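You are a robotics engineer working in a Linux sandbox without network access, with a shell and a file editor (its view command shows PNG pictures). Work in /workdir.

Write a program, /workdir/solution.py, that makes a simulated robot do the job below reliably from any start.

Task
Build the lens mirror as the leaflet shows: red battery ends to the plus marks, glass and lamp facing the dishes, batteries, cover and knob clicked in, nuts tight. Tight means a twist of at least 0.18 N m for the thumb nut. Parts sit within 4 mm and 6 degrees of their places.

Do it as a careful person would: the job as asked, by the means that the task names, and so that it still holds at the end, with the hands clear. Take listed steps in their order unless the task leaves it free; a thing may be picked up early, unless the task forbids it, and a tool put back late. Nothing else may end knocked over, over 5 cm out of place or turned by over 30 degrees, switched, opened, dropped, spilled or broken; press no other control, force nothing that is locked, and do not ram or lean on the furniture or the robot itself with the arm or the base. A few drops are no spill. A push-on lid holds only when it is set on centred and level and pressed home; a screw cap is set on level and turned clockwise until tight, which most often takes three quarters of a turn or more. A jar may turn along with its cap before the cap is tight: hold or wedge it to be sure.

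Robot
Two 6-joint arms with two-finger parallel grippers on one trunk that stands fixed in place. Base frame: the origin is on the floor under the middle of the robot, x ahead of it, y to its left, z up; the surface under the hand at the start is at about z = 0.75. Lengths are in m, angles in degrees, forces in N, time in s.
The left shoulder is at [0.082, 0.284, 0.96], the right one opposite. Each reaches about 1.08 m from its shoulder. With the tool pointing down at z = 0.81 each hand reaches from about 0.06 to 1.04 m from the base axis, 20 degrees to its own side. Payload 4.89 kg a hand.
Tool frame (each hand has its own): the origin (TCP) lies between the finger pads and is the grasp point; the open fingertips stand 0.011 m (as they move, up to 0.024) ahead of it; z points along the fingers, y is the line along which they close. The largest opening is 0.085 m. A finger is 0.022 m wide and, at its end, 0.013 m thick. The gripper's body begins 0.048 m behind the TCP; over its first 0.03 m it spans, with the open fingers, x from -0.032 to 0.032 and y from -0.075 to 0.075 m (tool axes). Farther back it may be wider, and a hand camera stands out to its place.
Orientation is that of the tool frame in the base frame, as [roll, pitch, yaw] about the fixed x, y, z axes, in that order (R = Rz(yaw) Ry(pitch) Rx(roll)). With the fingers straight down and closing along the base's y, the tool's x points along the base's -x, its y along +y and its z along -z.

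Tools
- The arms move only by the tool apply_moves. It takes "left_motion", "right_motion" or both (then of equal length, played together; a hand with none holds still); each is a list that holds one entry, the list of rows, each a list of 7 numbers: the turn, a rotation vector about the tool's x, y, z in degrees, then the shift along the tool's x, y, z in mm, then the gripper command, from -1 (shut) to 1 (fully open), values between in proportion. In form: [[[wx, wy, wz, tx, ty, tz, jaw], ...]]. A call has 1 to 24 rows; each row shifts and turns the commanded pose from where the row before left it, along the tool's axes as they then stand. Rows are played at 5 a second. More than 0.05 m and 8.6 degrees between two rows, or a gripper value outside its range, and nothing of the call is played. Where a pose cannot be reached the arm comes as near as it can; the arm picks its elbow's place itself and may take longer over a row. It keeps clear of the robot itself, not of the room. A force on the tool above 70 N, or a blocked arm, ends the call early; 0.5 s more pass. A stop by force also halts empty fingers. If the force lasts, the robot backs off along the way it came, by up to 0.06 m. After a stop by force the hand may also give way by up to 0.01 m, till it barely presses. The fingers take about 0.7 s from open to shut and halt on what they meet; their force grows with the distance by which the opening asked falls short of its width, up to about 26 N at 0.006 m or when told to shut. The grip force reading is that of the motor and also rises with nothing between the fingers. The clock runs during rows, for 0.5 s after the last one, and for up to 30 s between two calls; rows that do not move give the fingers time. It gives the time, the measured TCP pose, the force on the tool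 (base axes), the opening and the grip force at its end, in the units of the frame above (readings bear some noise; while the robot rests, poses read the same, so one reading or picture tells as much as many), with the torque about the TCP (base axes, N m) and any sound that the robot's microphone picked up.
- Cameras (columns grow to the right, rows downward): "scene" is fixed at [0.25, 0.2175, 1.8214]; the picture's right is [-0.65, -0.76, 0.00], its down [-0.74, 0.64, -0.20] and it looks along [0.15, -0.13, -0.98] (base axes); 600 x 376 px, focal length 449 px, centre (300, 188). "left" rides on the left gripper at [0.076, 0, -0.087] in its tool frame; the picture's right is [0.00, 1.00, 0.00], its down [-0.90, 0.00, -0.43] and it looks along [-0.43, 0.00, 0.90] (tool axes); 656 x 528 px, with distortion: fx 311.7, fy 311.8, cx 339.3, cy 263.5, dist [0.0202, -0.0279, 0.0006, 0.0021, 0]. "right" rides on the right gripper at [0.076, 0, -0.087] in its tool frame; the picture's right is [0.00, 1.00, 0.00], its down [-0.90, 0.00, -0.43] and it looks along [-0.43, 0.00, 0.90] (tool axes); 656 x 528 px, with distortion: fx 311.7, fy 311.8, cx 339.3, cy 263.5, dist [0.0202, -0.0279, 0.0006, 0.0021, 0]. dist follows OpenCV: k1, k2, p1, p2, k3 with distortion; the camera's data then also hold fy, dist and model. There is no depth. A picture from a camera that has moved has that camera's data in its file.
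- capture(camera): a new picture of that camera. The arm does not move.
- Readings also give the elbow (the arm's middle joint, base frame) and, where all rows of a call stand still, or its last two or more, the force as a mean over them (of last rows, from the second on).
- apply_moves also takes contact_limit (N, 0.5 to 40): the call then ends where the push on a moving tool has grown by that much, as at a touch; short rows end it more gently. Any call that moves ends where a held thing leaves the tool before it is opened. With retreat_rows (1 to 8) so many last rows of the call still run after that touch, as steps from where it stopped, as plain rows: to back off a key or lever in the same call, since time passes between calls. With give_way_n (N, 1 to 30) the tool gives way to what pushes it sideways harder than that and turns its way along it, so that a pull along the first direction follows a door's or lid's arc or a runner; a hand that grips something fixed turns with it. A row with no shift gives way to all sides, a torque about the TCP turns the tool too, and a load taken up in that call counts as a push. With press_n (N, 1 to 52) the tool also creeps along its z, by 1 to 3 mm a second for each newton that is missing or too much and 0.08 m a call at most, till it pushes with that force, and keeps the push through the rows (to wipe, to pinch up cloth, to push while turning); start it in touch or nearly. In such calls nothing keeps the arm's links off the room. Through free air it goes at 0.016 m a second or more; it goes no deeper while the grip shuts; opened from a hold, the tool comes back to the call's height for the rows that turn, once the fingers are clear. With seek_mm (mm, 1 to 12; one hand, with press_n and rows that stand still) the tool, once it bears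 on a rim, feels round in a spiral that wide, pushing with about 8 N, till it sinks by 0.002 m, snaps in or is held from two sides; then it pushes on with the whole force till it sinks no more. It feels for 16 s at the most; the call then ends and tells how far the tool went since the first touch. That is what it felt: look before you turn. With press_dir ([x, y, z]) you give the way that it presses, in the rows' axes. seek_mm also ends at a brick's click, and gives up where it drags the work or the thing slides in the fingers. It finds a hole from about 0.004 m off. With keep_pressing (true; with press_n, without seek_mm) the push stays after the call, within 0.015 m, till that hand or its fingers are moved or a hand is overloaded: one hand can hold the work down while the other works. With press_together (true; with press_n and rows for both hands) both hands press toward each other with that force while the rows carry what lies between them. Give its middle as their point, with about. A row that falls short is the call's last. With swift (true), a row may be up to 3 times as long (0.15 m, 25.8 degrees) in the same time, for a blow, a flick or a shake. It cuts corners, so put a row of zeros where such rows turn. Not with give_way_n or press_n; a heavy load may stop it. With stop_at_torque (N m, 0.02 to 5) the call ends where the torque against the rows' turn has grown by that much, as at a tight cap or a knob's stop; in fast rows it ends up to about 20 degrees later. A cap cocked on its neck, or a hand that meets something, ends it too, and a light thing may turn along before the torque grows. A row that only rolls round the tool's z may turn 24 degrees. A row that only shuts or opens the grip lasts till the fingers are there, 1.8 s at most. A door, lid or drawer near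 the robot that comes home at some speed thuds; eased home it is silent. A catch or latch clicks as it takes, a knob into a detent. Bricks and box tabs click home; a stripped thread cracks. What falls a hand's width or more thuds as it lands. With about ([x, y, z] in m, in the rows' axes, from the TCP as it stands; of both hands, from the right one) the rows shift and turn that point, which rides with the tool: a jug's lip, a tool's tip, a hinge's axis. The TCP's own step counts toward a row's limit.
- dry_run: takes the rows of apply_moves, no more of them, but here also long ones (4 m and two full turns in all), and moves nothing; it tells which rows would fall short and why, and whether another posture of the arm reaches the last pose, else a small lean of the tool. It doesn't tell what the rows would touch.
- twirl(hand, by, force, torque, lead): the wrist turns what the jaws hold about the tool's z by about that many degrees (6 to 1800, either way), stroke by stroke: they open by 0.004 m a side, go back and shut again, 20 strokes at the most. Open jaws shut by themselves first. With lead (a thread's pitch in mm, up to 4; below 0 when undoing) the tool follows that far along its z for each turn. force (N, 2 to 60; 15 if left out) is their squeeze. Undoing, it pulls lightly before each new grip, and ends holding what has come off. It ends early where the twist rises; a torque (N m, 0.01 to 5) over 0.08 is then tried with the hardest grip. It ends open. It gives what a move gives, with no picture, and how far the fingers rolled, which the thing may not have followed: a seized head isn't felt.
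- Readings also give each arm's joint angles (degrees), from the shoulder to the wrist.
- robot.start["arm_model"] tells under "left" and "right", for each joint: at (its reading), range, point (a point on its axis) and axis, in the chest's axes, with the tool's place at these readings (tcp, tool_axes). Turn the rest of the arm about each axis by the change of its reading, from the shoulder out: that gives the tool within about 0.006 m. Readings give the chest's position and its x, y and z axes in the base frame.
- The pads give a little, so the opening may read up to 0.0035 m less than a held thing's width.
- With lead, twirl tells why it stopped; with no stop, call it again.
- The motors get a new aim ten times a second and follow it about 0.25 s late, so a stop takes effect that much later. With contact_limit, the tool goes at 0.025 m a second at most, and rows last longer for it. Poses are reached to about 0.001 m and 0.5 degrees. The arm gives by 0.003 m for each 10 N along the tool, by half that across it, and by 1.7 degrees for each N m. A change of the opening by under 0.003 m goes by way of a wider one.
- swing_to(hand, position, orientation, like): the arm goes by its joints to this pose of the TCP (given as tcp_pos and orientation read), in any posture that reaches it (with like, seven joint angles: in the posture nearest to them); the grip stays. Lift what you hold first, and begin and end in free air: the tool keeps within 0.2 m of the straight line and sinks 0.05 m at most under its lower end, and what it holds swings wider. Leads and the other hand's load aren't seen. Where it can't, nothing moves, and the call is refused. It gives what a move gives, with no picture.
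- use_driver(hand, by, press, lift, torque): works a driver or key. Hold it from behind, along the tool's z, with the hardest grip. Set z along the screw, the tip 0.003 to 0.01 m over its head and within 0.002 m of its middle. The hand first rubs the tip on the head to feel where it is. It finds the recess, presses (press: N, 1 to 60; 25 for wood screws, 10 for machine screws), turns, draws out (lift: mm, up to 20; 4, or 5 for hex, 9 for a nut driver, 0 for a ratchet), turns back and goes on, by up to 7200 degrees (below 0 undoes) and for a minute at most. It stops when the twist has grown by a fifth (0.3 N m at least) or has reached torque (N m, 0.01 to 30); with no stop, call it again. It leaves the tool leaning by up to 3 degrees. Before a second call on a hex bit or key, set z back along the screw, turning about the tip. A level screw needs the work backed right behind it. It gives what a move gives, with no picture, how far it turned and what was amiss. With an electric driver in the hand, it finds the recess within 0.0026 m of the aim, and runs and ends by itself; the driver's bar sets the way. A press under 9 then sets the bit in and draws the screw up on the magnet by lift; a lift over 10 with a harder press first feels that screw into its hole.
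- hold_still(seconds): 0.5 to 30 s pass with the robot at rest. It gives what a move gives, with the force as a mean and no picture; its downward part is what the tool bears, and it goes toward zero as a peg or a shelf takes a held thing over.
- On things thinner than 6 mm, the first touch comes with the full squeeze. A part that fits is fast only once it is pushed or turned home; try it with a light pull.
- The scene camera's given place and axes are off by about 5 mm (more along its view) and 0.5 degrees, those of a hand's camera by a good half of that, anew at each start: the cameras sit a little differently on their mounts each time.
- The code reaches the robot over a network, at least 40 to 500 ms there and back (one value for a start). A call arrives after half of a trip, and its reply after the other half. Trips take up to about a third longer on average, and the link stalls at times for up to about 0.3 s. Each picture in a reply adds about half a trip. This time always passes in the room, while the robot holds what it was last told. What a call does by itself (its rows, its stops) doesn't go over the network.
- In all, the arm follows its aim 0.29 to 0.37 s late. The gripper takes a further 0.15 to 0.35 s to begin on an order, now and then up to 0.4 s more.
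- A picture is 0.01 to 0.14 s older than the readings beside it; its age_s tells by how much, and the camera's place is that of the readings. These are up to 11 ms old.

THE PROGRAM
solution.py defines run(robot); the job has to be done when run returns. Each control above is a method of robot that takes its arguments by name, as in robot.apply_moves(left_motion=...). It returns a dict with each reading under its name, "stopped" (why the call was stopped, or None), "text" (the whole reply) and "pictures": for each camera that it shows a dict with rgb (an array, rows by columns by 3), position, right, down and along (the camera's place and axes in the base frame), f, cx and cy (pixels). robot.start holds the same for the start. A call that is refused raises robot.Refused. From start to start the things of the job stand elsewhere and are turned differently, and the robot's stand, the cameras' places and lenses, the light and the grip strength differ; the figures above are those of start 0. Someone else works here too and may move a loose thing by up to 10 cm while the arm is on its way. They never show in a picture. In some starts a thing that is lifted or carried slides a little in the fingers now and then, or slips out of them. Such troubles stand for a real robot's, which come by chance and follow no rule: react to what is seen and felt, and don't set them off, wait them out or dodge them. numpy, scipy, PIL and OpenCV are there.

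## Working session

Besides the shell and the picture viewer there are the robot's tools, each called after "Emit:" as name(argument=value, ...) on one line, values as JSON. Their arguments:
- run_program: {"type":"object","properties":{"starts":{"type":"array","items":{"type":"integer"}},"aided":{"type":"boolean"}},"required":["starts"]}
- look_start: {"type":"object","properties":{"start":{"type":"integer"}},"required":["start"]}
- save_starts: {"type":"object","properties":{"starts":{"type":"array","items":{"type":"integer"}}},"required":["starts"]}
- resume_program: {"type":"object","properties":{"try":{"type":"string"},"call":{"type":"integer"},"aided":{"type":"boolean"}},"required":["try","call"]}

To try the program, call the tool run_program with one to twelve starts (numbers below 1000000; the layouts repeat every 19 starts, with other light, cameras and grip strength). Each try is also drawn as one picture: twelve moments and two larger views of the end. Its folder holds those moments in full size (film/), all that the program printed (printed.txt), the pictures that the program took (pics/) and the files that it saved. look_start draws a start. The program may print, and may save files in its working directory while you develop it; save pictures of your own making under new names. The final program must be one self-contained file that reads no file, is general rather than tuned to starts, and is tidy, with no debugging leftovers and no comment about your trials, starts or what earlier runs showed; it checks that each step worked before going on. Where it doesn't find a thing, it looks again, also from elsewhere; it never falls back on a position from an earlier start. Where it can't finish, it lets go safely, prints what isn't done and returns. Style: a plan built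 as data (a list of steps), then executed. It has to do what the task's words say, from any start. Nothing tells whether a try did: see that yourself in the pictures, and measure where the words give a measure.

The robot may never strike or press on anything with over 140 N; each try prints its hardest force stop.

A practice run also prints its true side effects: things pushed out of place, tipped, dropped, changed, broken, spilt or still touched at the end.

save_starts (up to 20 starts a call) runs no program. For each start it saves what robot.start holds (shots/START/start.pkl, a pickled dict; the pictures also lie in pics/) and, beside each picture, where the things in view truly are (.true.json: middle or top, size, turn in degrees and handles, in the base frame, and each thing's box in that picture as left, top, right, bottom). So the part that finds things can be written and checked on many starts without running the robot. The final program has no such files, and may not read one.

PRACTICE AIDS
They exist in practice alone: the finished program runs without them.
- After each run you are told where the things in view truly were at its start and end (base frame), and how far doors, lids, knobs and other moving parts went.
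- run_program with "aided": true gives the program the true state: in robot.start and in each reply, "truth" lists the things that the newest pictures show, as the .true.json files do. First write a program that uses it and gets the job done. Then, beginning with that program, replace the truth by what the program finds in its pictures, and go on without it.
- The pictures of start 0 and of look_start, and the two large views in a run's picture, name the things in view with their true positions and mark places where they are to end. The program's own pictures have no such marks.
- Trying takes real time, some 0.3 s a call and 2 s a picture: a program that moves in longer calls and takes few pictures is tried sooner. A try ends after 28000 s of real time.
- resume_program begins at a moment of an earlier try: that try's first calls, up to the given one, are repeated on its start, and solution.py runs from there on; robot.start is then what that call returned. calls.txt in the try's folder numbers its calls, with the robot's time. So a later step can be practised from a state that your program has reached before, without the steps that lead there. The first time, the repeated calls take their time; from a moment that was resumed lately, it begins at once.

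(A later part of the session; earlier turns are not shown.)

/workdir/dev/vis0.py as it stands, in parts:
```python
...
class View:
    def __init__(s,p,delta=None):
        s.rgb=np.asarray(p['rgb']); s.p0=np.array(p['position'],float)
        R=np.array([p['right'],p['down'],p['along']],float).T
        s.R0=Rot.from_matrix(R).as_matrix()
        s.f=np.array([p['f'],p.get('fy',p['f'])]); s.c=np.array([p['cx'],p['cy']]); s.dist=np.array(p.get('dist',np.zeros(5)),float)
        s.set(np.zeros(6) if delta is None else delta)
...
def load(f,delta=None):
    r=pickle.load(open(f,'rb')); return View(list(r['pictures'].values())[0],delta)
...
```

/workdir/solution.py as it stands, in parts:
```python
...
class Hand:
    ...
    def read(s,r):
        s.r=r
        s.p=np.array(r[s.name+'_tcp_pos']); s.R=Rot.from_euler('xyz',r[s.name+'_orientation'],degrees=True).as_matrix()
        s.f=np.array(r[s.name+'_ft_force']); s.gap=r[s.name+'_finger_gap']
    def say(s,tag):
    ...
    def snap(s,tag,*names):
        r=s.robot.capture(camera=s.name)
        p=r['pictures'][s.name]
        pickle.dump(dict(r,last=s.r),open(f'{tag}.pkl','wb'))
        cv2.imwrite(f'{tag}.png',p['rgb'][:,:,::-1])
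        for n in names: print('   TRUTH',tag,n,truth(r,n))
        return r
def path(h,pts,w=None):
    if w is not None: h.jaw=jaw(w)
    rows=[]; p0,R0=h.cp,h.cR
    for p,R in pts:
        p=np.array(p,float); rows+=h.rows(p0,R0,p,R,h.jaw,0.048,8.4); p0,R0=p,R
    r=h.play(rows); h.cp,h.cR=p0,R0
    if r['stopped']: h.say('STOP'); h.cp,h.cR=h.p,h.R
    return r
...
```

View /workdir/tmp/a.png

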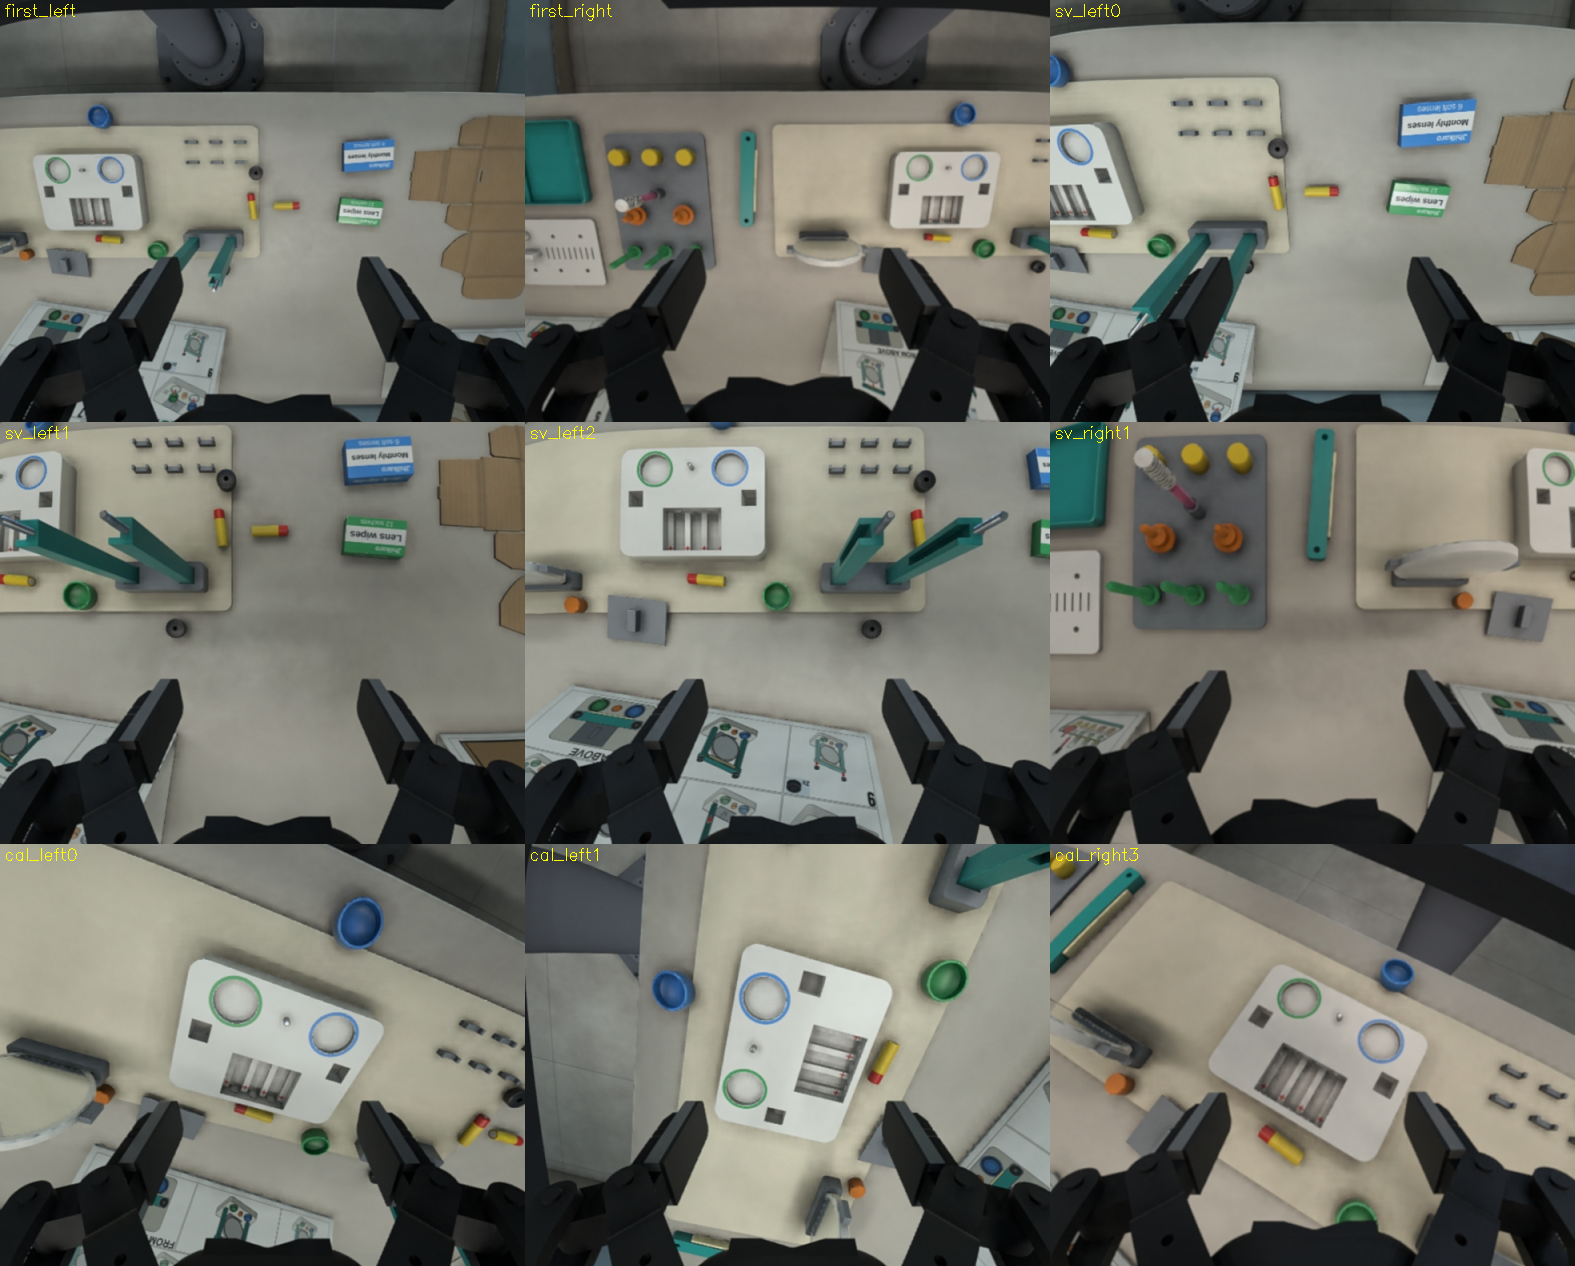

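```bash
cd /workdir
mkdir -p src; cat > src/a_geometry.py <<'E'
"""Builds the lens mirror of the leaflet with a two-armed robot.

The hand cameras are calibrated on the mirror's foot, every part is found by fitting its model to the edges in
several pictures, and the steps of PLAN are then carried out and checked one after the other.
"""
import itertools
from dataclasses import dataclass, field

import cv2
import numpy as np
from scipy import ndimage
from scipy.optimize import least_squares
from scipy.spatial.transform import Rotation

MM = 0.001
UP = np.array([0.0, 0.0, 1.0])


# ---------------------------------------------------------------------------------------------------------------
# Poses (4 x 4 matrices) and convex solids
# ---------------------------------------------------------------------------------------------------------------

def shift(x=0.0, y=0.0, z=0.0):
    pose = np.eye(4)
    pose[:3, 3] = x, y, z
    return pose


def turned(vector):
    """The turn by a rotation vector, in radians."""
    pose = np.eye(4)
    pose[:3, :3] = cv2.Rodrigues(np.asarray(vector, float))[0]
    return pose


def turn(axis, degrees):
    return turned(np.radians(degrees) * np.eye(3)['xyz'.index(axis)])


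def turn_vector(pose):
    return Rotation.from_matrix(pose[:3, :3]).as_rotvec()


def at(position, pose):
    """The orientation of a pose, put at another position."""
    pose = pose.copy()
    pose[:3, 3] = position
    return pose


def inverse(pose):
    return at(-pose[:3, :3].T @ pose[:3, 3], at(0.0, pose).T)


def carry(pose, points):
    return points @ pose[:3, :3].T + pose[:3, 3]


def unit(vectors):
    return vectors / (np.linalg.norm(vectors, axis=-1, keepdims=True) + 1e-12)


def angle_between(a, b):
    return float(np.degrees(np.arccos(np.clip(unit(a) @ unit(b), -1.0, 1.0))))


def distance(a, b):
    return float(np.linalg.norm(a[:3, 3] - b[:3, 3]))


def heading(pose):
    """The direction of a pose's x axis seen from above, in degrees."""
    return float(np.degrees(np.arctan2(pose[1, 0] - pose[0, 1], pose[0, 0] + pose[1, 1])))


def circle(radius, x=0.0, y=0.0, sides=40):
    angles = np.linspace(0.0, 2 * np.pi, sides, endpoint=False)
    return np.c_[x + radius * np.cos(angles), y + radius * np.sin(angles)]


def rectangle(x0, x1, y0, y1, radius=0.0):
    corners = np.array([(x1 - radius, y1 - radius), (x0 + radius, y1 - radius),
                        (x0 + radius, y0 + radius), (x1 - radius, y0 + radius)], float)
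    if not radius:
        return corners
    arcs = np.radians(90 * np.arange(4)[:, None] + np.linspace(0, 90, 4))
    return (corners[:, None] + radius * np.stack([np.cos(arcs), np.sin(arcs)], -1)).reshape(-1, 2)


def loop(outline, z, frame=np.eye(4)):
    """An outline in mm at the height z of a frame, as points in m."""
    return carry(frame, np.c_[outline, np.full(len(outline), z)] * MM)


@dataclass
class Solid:
    """A convex body: its corners, and its faces as rows of outward normal and offset."""
    corners: np.ndarray
    faces: np.ndarray

    def moved(self, pose):
        normals = self.faces[:, :3] @ pose[:3, :3].T
        return Solid(carry(pose, self.corners), np.c_[normals, self.faces[:, 3] + normals @ pose[:3, 3]])

    def clearance(self, points):
        """How far the points are outside, at least."""
        return (points @ self.faces[:, :3].T - self.faces[:, 3]).max(-1)

    def hides(self, eye, points, margin=0.0):
        """Which of the points the body, grown by a margin, hides from the eye."""
        outside = self.faces[:, :3] @ eye - self.faces[:, 3] - margin
        rate = (points - eye) @ self.faces[:, :3].T
        crossing = -outside / np.where(np.abs(rate) < 1e-12, 1e-12, rate)
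        enter = np.where(rate < 0, crossing, 0.0).max(1)
        leave = np.where(rate >= 0, crossing, 1.0).min(1)
        return enter < np.minimum(leave, 1.0)

    def skin(self, spacing):
        """Points on the surface, about that far apart."""
        low, high = np.split(self.corners, 2)
        rim = np.r_[0, np.cumsum(np.linalg.norm(np.roll(low, -1, 0) - low, axis=1))]
        stops = np.linspace(0, rim[-1], int(np.ceil(rim[-1] / spacing)), endpoint=False)
        ring = np.stack([np.interp(stops, rim, np.r_[column, column[0]]) for column in low.T], 1)
        ring = np.r_[ring, low] if len(low) == 4 else ring
        rise, middle = high[0] - low[0], low.mean(0)
        walls = [ring + share * rise for share in np.linspace(0, 1, int(np.ceil(np.linalg.norm(rise) / spacing)) + 1)]
        shares = np.arange(0, 1, spacing / np.linalg.norm(ring - middle, axis=1).max())[1:]
        lid = np.vstack([middle] + [middle + share * (ring[::2] - middle) for share in shares])
        return np.vstack(walls + [lid, lid + rise])


def prism(outline, z0, z1, frame=np.eye(4)):
    """A convex outline in mm, drawn out from z0 to z1 along the z axis of a frame."""
    sides = np.roll(outline, -1, 0) - outline
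    normals = unit(np.c_[sides[:, 1], -sides[:, 0]])
    walls = np.c_[normals, np.zeros(len(outline)), (normals * outline).sum(1) * MM]
    faces = np.r_[walls, [[0, 0, 1, z1 * MM], [0, 0, -1, -z0 * MM]]]
    return Solid(np.r_[loop(outline, z0), loop(outline, z1)], faces).moved(frame)


def box(x0, x1, y0, y1, z0, z1, frame=np.eye(4)):
    return prism(rectangle(x0, x1, *sorted((y0, y1))), z0, z1, frame)


def clearance(points, solids, limit=0.05):
    """The least distance of each point from the solids, up to a limit."""
    least = np.full(len(points), limit)
    low, high = points.min(0), points.max(0)
    for solid in solids:
        near_low, near_high = solid.corners.min(0) - limit, solid.corners.max(0) + limit
        if (near_low < high).all() and (near_high > low).all():
            near = np.flatnonzero(((points > near_low) & (points < near_high)).all(1))
            least[near] = np.minimum(least[near], solid.clearance(points[near]))
    return least


E
cat > src/b_parts.py <<'E'
# ---------------------------------------------------------------------------------------------------------------
# The kit. Sizes are in mm; each part's frame lies as the foot's does once the part is built in: x points from
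# the dishes to the batteries, z up, and the foot's origin is the middle of its top.
# ---------------------------------------------------------------------------------------------------------------

ALONG_X = turn('y', 90)
ALONG_Y = turn('x', -90)
BOARD_TOP, TABLE_TOP = -27 * MM, -33 * MM


@dataclass(eq=False)
class Kind:
    """A kind of part, as the cameras and the fingers meet it.

    body: its solids, each with the tone (see View.tone) in which it stands out, or None if it does not.
    marks: closed lines on it, each with the tone that is stronger inside of it.
    spins_about: the axis about which it is round, if any.
    twins: the turns that leave it the same.
    """
    name: str
    body: list
    marks: list = field(default_factory=list)
    spins_about: str = ''
    twins: tuple = (np.eye(4),)

    def solids(self, pose):
        return [solid.moved(pose) for solid, _ in self.body]

    def corners(self, pose):
        return carry(pose, np.vstack([solid.corners for solid, _ in self.body]))


def dish(colour):
    return Kind(f'{colour} dish', [(prism(circle(19), -8, 8), colour)],
                [(loop(circle(16.6), 8), 'dark')], spins_about='z')


FOOT = Kind('foot', [(prism(rectangle(-69, 69, -92, 92, 14), -27, 0), None)],
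            [(loop(circle(23.4, -42, 48), 0), 'blue'), (loop(circle(23.4, -42, -48), 0), 'green'),
             (loop(rectangle(-14.3, 6.3, 62.7, 81.3), 0), 'dark'), (loop(rectangle(-14.3, 6.3, -81.3, -62.7), 0), 'dark'),
             (loop(rectangle(7.9, 62, -37.1, 37.1), 0), 'dark')])
BATTERY = Kind('battery', [(prism(circle(7, sides=32), -25, 24.5, ALONG_X), 'warm')],
               [(loop(circle(7.05, sides=32), 12.5, ALONG_X), 'any')], spins_about='x')
COVER = Kind('cover', [(box(-30, 30, -40, 40, 2, 3), 'dark'), (box(-15, 15, -6, 6, 3, 16.6), None),
                       (box(-26, 26, -36, 36, 0, 2), None)],
             [(loop(rectangle(-15, 15, -6, 6), 16.6), 'light')], twins=(np.eye(4), turn('z', 180)))
KNOB = Kind('knob', [(prism(circle(11), -7.5, 7.5), 'warm')], [(loop(circle(3.3), -7.5), 'dark')], spins_about='z')
BLUE_DISH, GREEN_DISH = dish('blue'), dish('green')
POST = Kind('post', [(box(-10, 10, -9, 9, 0, 163), 'green'), (prism(circle(3, 0, 4, 12), 163, 187), None)],
            [(loop(rectangle(-4.5, 4.5, -163, -85.5), -9, ALONG_Y), 'dark')])
MIRROR = Kind('mirror', [(prism(circle(59.5, sides=72), -6, 6, ALONG_X), 'any'),
                         (box(-4, 4, 59.5, 70, -10.5, 10.5), 'dark'), (box(-4, 4, -70, -59.5, -10.5, 10.5), 'dark')],
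              [(loop(circle(54, sides=72), -6, ALONG_X), 'any')], twins=(np.eye(4), turn('x', 180)))
BAR = Kind('lamp bar', [(prism(rectangle(-13, 13, -88, 88, 6), -7, 7), 'green'), (box(-17, -13, -57, 57, -5, 3), 'light')],
           [(loop(circle(4.2, 0, y), 7), 'dark') for y in (-76, 76)])
NUT = Kind('nut', [(prism(circle(12.8), -7, 7), 'dark')], [(loop(circle(3.3), 7), 'dark')], spins_about='z')

BOARD = box(-118, 138, -308, 308, -33, -27)
BOARD_FITTINGS = [box(79, 111, 169, 271, -27, -1), box(83, 107, -255, -169, -27, -5)] + [
    box(x - 3, x + 3, y - 11, y + 11, -27, -17) for x in (-83, -48) for y in (190, 232, 274)]


E
cat > src/c_vision.py <<'E'
# ---------------------------------------------------------------------------------------------------------------
# Pictures, and fitting a part's model to the edges in them
# ---------------------------------------------------------------------------------------------------------------

class View:
    """A picture with its camera. `error` (a pose) takes the camera's given place to its calibrated one."""

    def __init__(self, picture, side, gap, error=np.eye(4)):
        self.side, self.gap = side, gap
        self.given = at(picture['position'], np.eye(4))
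        self.given[:3, :3] = Rotation.from_matrix(np.c_[picture['right'], picture['down'], picture['along']]).as_matrix()
        self.focal = np.array([picture['f'], picture.get('fy', picture['f'])], float)
        self.centre = np.array([picture['cx'], picture['cy']], float)
        self.distortion = np.array(picture.get('dist', np.zeros(5)), float)
        self.pixels = np.ascontiguousarray(picture['rgb'], np.uint8)
        sample = self.pixels[::4, ::4].reshape(-1, 3).astype(float)
        brightness = sample.sum(1)
        self.white = np.median(sample[brightness >= np.percentile(brightness, 55)], 0).astype(np.float32) + 1
        self.correct(error)

    def correct(self, error):
        self.pose = self.given @ error
        self.eye = self.pose[:3, 3]
        self.fingers = [solid.moved(self.pose @ inverse(CAMERA_MOUNT)) for solid in finger_solids(self.gap)]

    def plane(self, points):
        """The points on the undistorted picture plane."""
        local = (points - self.eye) @ self.pose[:3, :3]
        return local[..., :2] / np.maximum(local[..., 2:], 1e-3)

    def project(self, points):
        x, y = np.moveaxis(np.clip(self.plane(points), -1.3, 1.3), -1, 0)
        k1, k2, p1, p2, k3 = self.distortion
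        square = x * x + y * y
        gain = 1 + square * (k1 + square * (k2 + square * k3))
        bent = np.stack([x * gain + 2 * p1 * x * y + p2 * (square + 2 * x * x),
                         y * gain + p1 * (square + 2 * y * y) + 2 * p2 * x * y], -1)
        return bent * self.focal + self.centre

    def rays(self, pixels):
        matrix = np.array([[self.focal[0], 0, self.centre[0]], [0, self.focal[1], self.centre[1]], [0, 0, 1]])
        flat = cv2.undistortPoints(np.asarray(pixels, float).reshape(-1, 1, 2), matrix, self.distortion)[:, 0]
        return unit(np.c_[flat, np.ones(len(flat))] @ self.pose[:3, :3].T)

    def on_level(self, pixels, z):
        """Where the rays of the pixels meet the height z."""
        rays = self.rays(pixels)
        return self.eye + rays * ((z - self.eye[2]) / np.minimum(rays[:, 2:], -0.05))

    def frames(self, points):
        """Which points lie well inside the picture, away from the corners where the lens model is poor."""
        pixels = self.project(points)
        inside = ((pixels > 5) & (pixels < np.array(self.pixels.shape[1::-1]) - 6)).all(-1)
        return inside & (np.linalg.norm(self.plane(points), axis=-1) < 0.95)

    def sees(self, points, blockers, margin=1.5 * MM):
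        seen = self.frames(points)
        if seen.any():
            low, high = np.minimum(points.min(0), self.eye) - margin, np.maximum(points.max(0), self.eye) + margin
            for solid in itertools.chain(self.fingers, blockers):
                if (solid.corners.min(0) < high).all() and (solid.corners.max(0) > low).all():
                    ends = points + unit(self.eye - points) * 4 * margin
                    seen &= ~solid.hides(self.eye, ends, margin)
        return seen

    def colours(self, pixels):
        """Colours at sub-pixel places (rows by columns by 2), as shares of the picture's bright background."""
        x0, y0 = np.maximum(np.floor(pixels.min((0, 1))).astype(int) - 3, 0)
        x1, y1 = np.ceil(pixels.max((0, 1))).astype(int) + 4
        patch = self.pixels[y0:y1, x0:x1].astype(np.float32) / self.white
        grid = (pixels - (x0, y0)).astype(np.float32)
        return np.maximum(cv2.remap(patch, grid, None, cv2.INTER_CUBIC, borderMode=cv2.BORDER_REPLICATE), 0.0)

    @staticmethod
    def tone(colours, name):
        """How strongly colours have a tone: about 0 on the table and 1 on a part of that tone."""
        red, green, blue = np.moveaxis(colours, -1, 0)
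        total = red + green + blue + 0.15
        if name in ('dark', 'light'):
            return np.log(total / 3) * (1.5 if name == 'light' else -1.5)
        return {'warm': red - blue, 'blue': blue - red, 'green': green - red, 'red': red - green}[name] * 3 / total


def model_lines(kind, pose, view):
    """The closed lines of a part in a view, in the part's frame: (points, tone, the solid that they outline)."""
    for solid, tone in kind.body:
        if tone:
            flat = view.plane(carry(pose, solid.corners)).astype(np.float32)
            yield solid.corners[cv2.convexHull(flat, returnPoints=False).ravel()], tone, solid
    for points, tone in kind.marks:
        yield points, tone, None


def line_samples(points, pose, view):
    """Points along a closed line, evenly spread in the view, with the line's outward normals there."""
    closed = np.r_[points, points[:1]]
    pixels = view.project(carry(pose, closed))
    length = np.r_[0, np.cumsum(np.linalg.norm(np.diff(pixels, axis=0), axis=1))]
    stops = np.linspace(0, length[-1], int(np.clip(length[-1] / 2.5, 8, 140)), endpoint=False) + 0.4
    samples, ahead = (np.stack([np.interp(stops + lead, length, column) for column in closed.T], 1) for lead in (0, 0.2))
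    tangent = unit(view.project(carry(pose, ahead)) - view.project(carry(pose, samples)))
    winding = np.sign((pixels[:-1, 0] * pixels[1:, 1] - pixels[1:, 0] * pixels[:-1, 1]).sum())
    return samples, winding * np.c_[tangent[:, 1], -tangent[:, 0]]


def edge_offsets(view, pixels, normals, tone, reach):
    """How far along each normal the picture's edge lies, within a reach in pixels; NaN where there is none."""
    steps = np.arange(-reach - 2.5, reach + 2.6, 0.5)
    colours = view.colours(pixels[:, None] + steps[:, None] * normals[:, None])
    if tone == 'any':
        strength = 1.5 * np.linalg.norm(ndimage.gaussian_filter1d(np.log(colours + 0.1), 1.5, 1, order=1), axis=-1)
    else:
        strength = -ndimage.gaussian_filter1d(View.tone(colours, tone), 1.5, 1, order=1)
    peaks = (strength[:, 5:-5] >= strength[:, 4:-6]) & (strength[:, 5:-5] >= strength[:, 6:-4])
    merit = np.sqrt(np.maximum(strength[:, 5:-5], 0)) * peaks * np.exp(-0.5 * (steps[5:-5] / (1.2 * reach)) ** 2)
    best, rows = merit.argmax(1) + 5, np.arange(len(pixels))
    found = (merit.max(1) > 0) & (strength[rows, best] > 0.022)
    window = colours[rows[:, None], best[:, None] + np.arange(-4, 5)]
    step = window[:, -1] - window[:, 0]
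    slope = np.maximum((np.diff(window, axis=1) * step[:, None]).sum(-1), 0) ** 2 + 1e-12
    fine = (slope * np.arange(-3.5, 4)).sum(1) / slope.sum(1) * 0.5
    return np.where(found, steps[best] + fine, np.nan)


def match_edges(kind, pose, view, blockers, reach):
    """The visible points of a part's lines (in its frame), their normals and the edges' pixels (NaN if none)."""
    eye = carry(inverse(pose), view.eye)
    matches = [(np.zeros((0, 3)), np.zeros((0, 2)), np.zeros((0, 2)))]
    if not view.frames(kind.corners(pose)).any():
        return matches[0]
    for points, tone, outlined in model_lines(kind, pose, view):
        samples, normals = line_samples(points, pose, view)
        seen = view.sees(carry(pose, samples), blockers)
        for solid, _ in kind.body:
            if solid is not outlined:
                seen &= ~solid.hides(eye, samples + unit(eye - samples) * 0.5 * MM, -0.05 * MM)
        if seen.any():
            samples, normals = samples[seen], normals[seen]
            pixels = view.project(carry(pose, samples))
            matches.append((samples, normals, pixels + edge_offsets(view, pixels, normals, tone, reach)[:, None] * normals))
    return tuple(np.vstack(column) for column in zip(*matches))


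@dataclass
class Fit:
    """A fitted pose, with the number of model points in view and of those that lie on an edge, for each view."""
    pose: np.ndarray
    seen: np.ndarray
    matched: np.ndarray

    @property
    def share(self):
        return self.matched.sum() / max(self.seen.sum(), 25)

    @property
    def score(self):
        return 2 * self.matched.sum() - self.seen.sum()


def fit(kind, pose, views, blockers, doubt, reaches=(6, 3, 2, 1.5), axes=np.eye(4)):
    """Moves a pose until the part's lines lie on the views' edges.

    doubt: how far the pose may be off along (mm) and about (degrees) the three axes of `axes`.
    """
    scale = np.r_[np.array(doubt[:3]) * MM, np.radians(doubt[3:])] + 1e-9
    frame = axes[:3, :3]

    def changed(change):
        return at(pose[:3, 3] + frame @ change[:3], turned(frame @ change[3:]) @ pose)

    def misses(change, matches):
        moved = changed(change)
        return np.concatenate([((view.project(carry(moved, samples)) - edges) * normals).sum(1)
                               for view, (samples, normals, edges) in zip(views, matches)])

    change = np.zeros(6)
    for reach in reaches:
        matches = [match_edges(kind, changed(change), view, blockers, reach) for view in views]
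        base = misses(change, matches)
        found = np.isfinite(base)
        slopes = np.stack([misses(change + nudge, matches) - base for nudge in 1e-5 * np.eye(6)], 1)[found] / 1e-5 * scale
        step = np.zeros(6)
        for softness in np.geomspace(reach, max(0.5, reach / 4), 5):
            weights = 0.5 / (1 + ((base[found] + slopes @ step) / softness) ** 2) ** 2
            step = np.linalg.solve((slopes.T * weights) @ slopes + np.eye(6), -(slopes.T * weights) @ base[found] - change / scale)
        change = change + step * scale
    counts = np.array([len(samples) for samples, _, _ in matches])
    close = np.split(np.abs(misses(change, matches)) < 0.9, np.cumsum(counts)[:-1])
    return Fit(changed(change), counts, np.array([part.sum() for part in close]))


def calibrate(foot, views, blockers):
    """Fits the foot's pose and each hand camera's error together. Returns the pose and the errors by side."""
    sides = sorted({view.side for view in views})
    doubt = np.r_[0.02, 0.02, 0.02, 0.2, np.tile([4 * MM] * 3 + [0.01] * 3, len(sides))]

    def unpack(values):
        errors = {side: at(row[:3], turned(row[3:])) for side, row in zip(sides, values[4:].reshape(-1, 6))}
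        for view in views:
            view.pose = view.given @ errors[view.side]
            view.eye = view.pose[:3, 3]
        return shift(*values[:3]) @ foot @ turned(values[3] * UP), errors

    def misses(values, matches):
        pose, _ = unpack(values)
        rows = [((view.project(carry(pose, samples)) - edges) * normals).sum(1)
                for view, (samples, normals, edges) in zip(views, matches)]
        return np.r_[np.nan_to_num(np.concatenate(rows)), 0.5 * values / doubt]

    values = np.zeros(len(doubt))
    for reach in (9, 5, 3, 2, 1.5):
        pose, _ = unpack(values)
        matches = [match_edges(FOOT, pose, view, blockers, reach) for view in views]
        values = least_squares(misses, values, args=(matches,), loss='cauchy', f_scale=max(0.35, reach / 5),
                               x_scale=doubt, max_nfev=12).x
    return unpack(values)


E
cat > src/b2_hand.py <<'E'
# ---------------------------------------------------------------------------------------------------------------
# The hand's shape, in the tool frame
# ---------------------------------------------------------------------------------------------------------------

WIDEST = 85 * MM
POINTING_DOWN = turn('y', 180)
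CAMERA_MOUNT = shift(0.076, 0, -0.087) @ turn('y', -25.5) @ turn('z', 90)


def tip_reach(gap):
    """How far the fingertips stand ahead of the TCP: they swing forward as they close."""
    return np.sqrt(0.0571 ** 2 - (gap / 2 - 0.0049) ** 2) - 0.033


def finger_solids(gap):
    """Both fingers: pad, knuckle and links."""
    half, tip = gap / 2 / MM, tip_reach(gap) / MM
    solids = []
    for side in (1, -1):
        solids += [box(-11, 11, side * half, side * (half + 13), tip - 38, tip),
                   box(-14, 14, side * (half + 8), side * (half + 23), tip - 40, tip - 22),
                   box(-20, 20, side * (half + 1), side * (half + 33), tip - 60, tip - 37),
                   box(-20, 20, side * 8, side * (63 + 0.28 * half), -95, tip - 60)]
    return solids + [box(-32, 32, -42, 42, -110, -66)]


E
cat > dev/build.py <<'E'
import glob,sys
src=''.join(open(f).read() for f in sorted(glob.glob('/workdir/src/*.py'),key=lambda f:f.replace('b_parts','b1_parts')))
open('/workdir/dev/lib.py','w').write(src)
if len(sys.argv)>1:
    open('/workdir/solution.py','w').write(src.rstrip('\n')+'\n'+''.join(open(f).read() for f in sys.argv[1:] if f!='final'))
E
cat > dev/util.py <<'E'
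import pickle,glob,os,time
from lib import *
def loadview(f,err=None):
    r=pickle.load(open(f,'rb')); side=list(r['pictures'])[0]
    gap=r['last'][side+'_finger_gap'] if 'last' in r else 0.085
    v=View(r['pictures'][side],side,gap,np.eye(4) if err is None else err[side]); v.truth=r.get('truth'); v.name=os.path.basename(f)[:-4]; v.last=r.get('last')
    return v
def draw(kind,pose,view,blockers=(),size=None,out=300,reach=1.5):
    px=view.project(kind.corners(pose)); c=(px.min(0)+px.max(0))/2; h=size or (px.max(0)-px.min(0)).max()/2*1.25+5
    k=out/(2*h); M=np.array([[k,0,out/2-k*c[0]],[0,k,out/2-k*c[1]]])
    im=cv2.warpAffine(view.pixels,M,(out,out),flags=cv2.INTER_CUBIC)[:,:,::-1].copy()
    s,n,e=match_edges(kind,pose,view,blockers,reach); p=view.project(carry(pose,s))
    for a,b,nn in zip(p,e,n):
        ok=np.isfinite(b[0]) and abs((a-b)@nn)<0.9
        cv2.circle(im,tuple(np.round(M@np.r_[a,1]).astype(int)),1,(255,255,255) if ok else (255,0,255),-1)
    cv2.putText(im,getattr(view,'name',''),(2,12),0,0.4,(0,255,255),1)
    return im
def sheet(ims,cols,f='/workdir/tmp/a.png'):
    ims=list(ims)
    while len(ims)%cols: ims.append(ims[0]*0)
    cv2.imwrite(f,np.vstack([np.hstack(ims[i:i+cols]) for i in range(0,len(ims),cols)]))
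E
cat > dev/t_cal.py <<'E'
from util import *
out={}
for s,F in ((1,(0.373,0.029)),(4,(0.473,-0.021)),(6,(0.473,-0.071)),(12,(0.573,-0.121))):
    V=[loadview(f) for f in sorted(glob.glob(f'/workdir/runs/007_start{s}/cal_*.pkl')+glob.glob(f'/workdir/runs/007_start{s}/sv_*[23].pkl'))]
    t=time.time(); foot,err=calibrate(shift(F[0]+0.002,F[1]-0.002,0.785),V,[])
    print(s,np.round(foot[:3,3],5),round(heading(foot),3),round(time.time()-t,1),V[0].distortion,V[0].focal)
    for k,e in err.items(): print('   ',k,np.round(e[:3,3]*1e3,2),np.round(np.degrees(turn_vector(e)),2))
    for v in V:
        v.correct(err[v.side]); f=fit(FOOT,foot,[v],[],(2,2,0,0,0,2),(2,1.5)); print('      ',v.name,f.seen,f.matched,np.round((f.pose-foot)[:2,3]*1e3,2),round(heading(f.pose)-heading(foot),2),end=';')
    print(); out[s]=(foot,err)
pickle.dump(out,open('/workdir/tmp/cal.pkl','wb'))
E
python3 dev/build.py; cd dev; python3 t_cal.py | tr -s ' '
```

```text
1 [0.37285 0.02887 0.78378] 0.028 2.5 [ 0.0202 -0.0279 0.0006 0.0021 0. ] [311.7 311.8]
 left [-1.18 -2.37 -7.12] [-0.01 0.49 0.25]
 right [ 3.27 -0.13 6.11] [ 0.2 0.06 -0.23]
 cal_left0 [334] [332] [ 0.21 -0.81] -0.05; cal_left1 [335] [335] [ 0.22 -0.14] -0.01; cal_left2 [330] [330] [ 0.85 -0.24] -0.04; cal_left3 [335] [331] [-0.23 -0.05] -0.11; cal_right0 [348] [348] [-0.36 0.06] 0.07; cal_right1 [355] [355] [0.08 0.18] -0.03; cal_right2 [350] [347] [0.02 0.12] -0.0; cal_right3 [352] [349] [-0.12 0.26] -0.01; sv_left2 [269] [268] [0.04 0. ] 0.08; sv_left3 [262] [262] [-0.08 -0.19] 0.06; sv_right2 [281] [278] [0.07 0.11] -0.0; sv_right3 [274] [274] [-0.11 -0.19] 0.02;
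4 [ 0.47308 -0.02034 0.78419] 0.144 3.2 [ 0.0202 -0.0279 0.0006 0.0021 0. ] [311.7 311.8]
 left [-0.59 1.24 5.29] [ 0.03 -0.18 -0.05]
 right [ 1.86 -1.82 -5.54] [-0.39 0.07 -0.16]
 cal_left0 [346] [346] [-0.13 0.46] -0.07; cal_left1 [352] [352] [-0.16 0.02] 0.01; cal_left2 [347] [346] [-0.28 -0.22] -0.05; cal_left3 [352] [348] [-0.35 0.05] -0.07; cal_right0 [334] [334] [0.36 0.37] 0.03; cal_right1 [339] [339] [ 0.11 -0.49] -0.02; cal_right2 [334] [328] [ 0.46 -1.22] -0.0; cal_right3 [340] [340] [0.71 0.07] 0.04; sv_left2 [268] [268] [-0.05 -0.04] -0.0; sv_left3 [270] [269] [0.09 0.05] 0.0; sv_right2 [274] [270] [0.15 0.02] 0.04; sv_right3 [266] [266] [-0.08 -0.06] -0.01;
6 [ 0.47354 -0.07088 0.784 ] -0.006 2.4 [ 0.0202 -0.0279 0.0006 0.0021 0. ] [311.7 311.8]
 left [ 1.75 -2.6 1.13] [-0.13 -0.12 -0.05]
 right [ 0.04 3.18 -0.64] [0.08 0.59 0.21]
 cal_left0 [340] [340] [ 0.26 -0.14] -0.02; cal_left1 [346] [346] [0.09 0.08] 0.03; cal_left2 [340] [339] [-0.06 0.05] 0.03; cal_left3 [346] [344] [-0.11 0.58] 0.01; cal_right0 [339] [338] [-0.13 -1.9 ] 0.03; cal_right1 [346] [346] [-0.18 -0.18] -0.04; cal_right2 [340] [337] [-1.45 0.03] -0.08; cal_right3 [345] [344] [0.27 0.01] -0.09; sv_left2 [275] [273] [-0.01 0.05] 0.01; sv_left3 [269] [269] [-0.01 -0.03] 0.06; sv_right2 [275] [267] [0.06 0.03] 0.03; sv_right3 [270] [270] [-0.05 -0.54] -0.0;
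12 [ 0.57295 -0.12025 0.78355] 0.07 1.7 [ 0.0202 -0.0279 0.0006 0.0021 0. ] [311.7 311.8]
 left [ 2.28 -1.1 -1.2 ] [-0.25 -0.26 -0.28]
 right [-2.78 0.23 -4.25] [0.16 0.04 0. ]
 cal_left0 [353] [352] [-0.04 -0.21] -0.12; cal_left1 [259] [244] [ 0.32 -0.74] -0.1; cal_left2 [205] [187] [-0.13 -0.92] -0.1; cal_left3 [230] [204] [-0.02 0.3 ] 0.03; cal_right0 [334] [334] [-0.2 0.08] 0.0; cal_right1 [340] [340] [0.16 0.22] -0.05; cal_right2 [336] [335] [ 0.02 -0.09] -0.01; cal_right3 [340] [339] [0. 0.04] 0.06; sv_left2 [116] [116] [-0.12 -0.17] -0.23; sv_left3 [191] [189] [-0.05 -0.16] -0.13; sv_right2 [273] [269] [-0.05 0.01] 0.05; sv_right3 [266] [266] [ 0.11 -0.02] -0.01;
```

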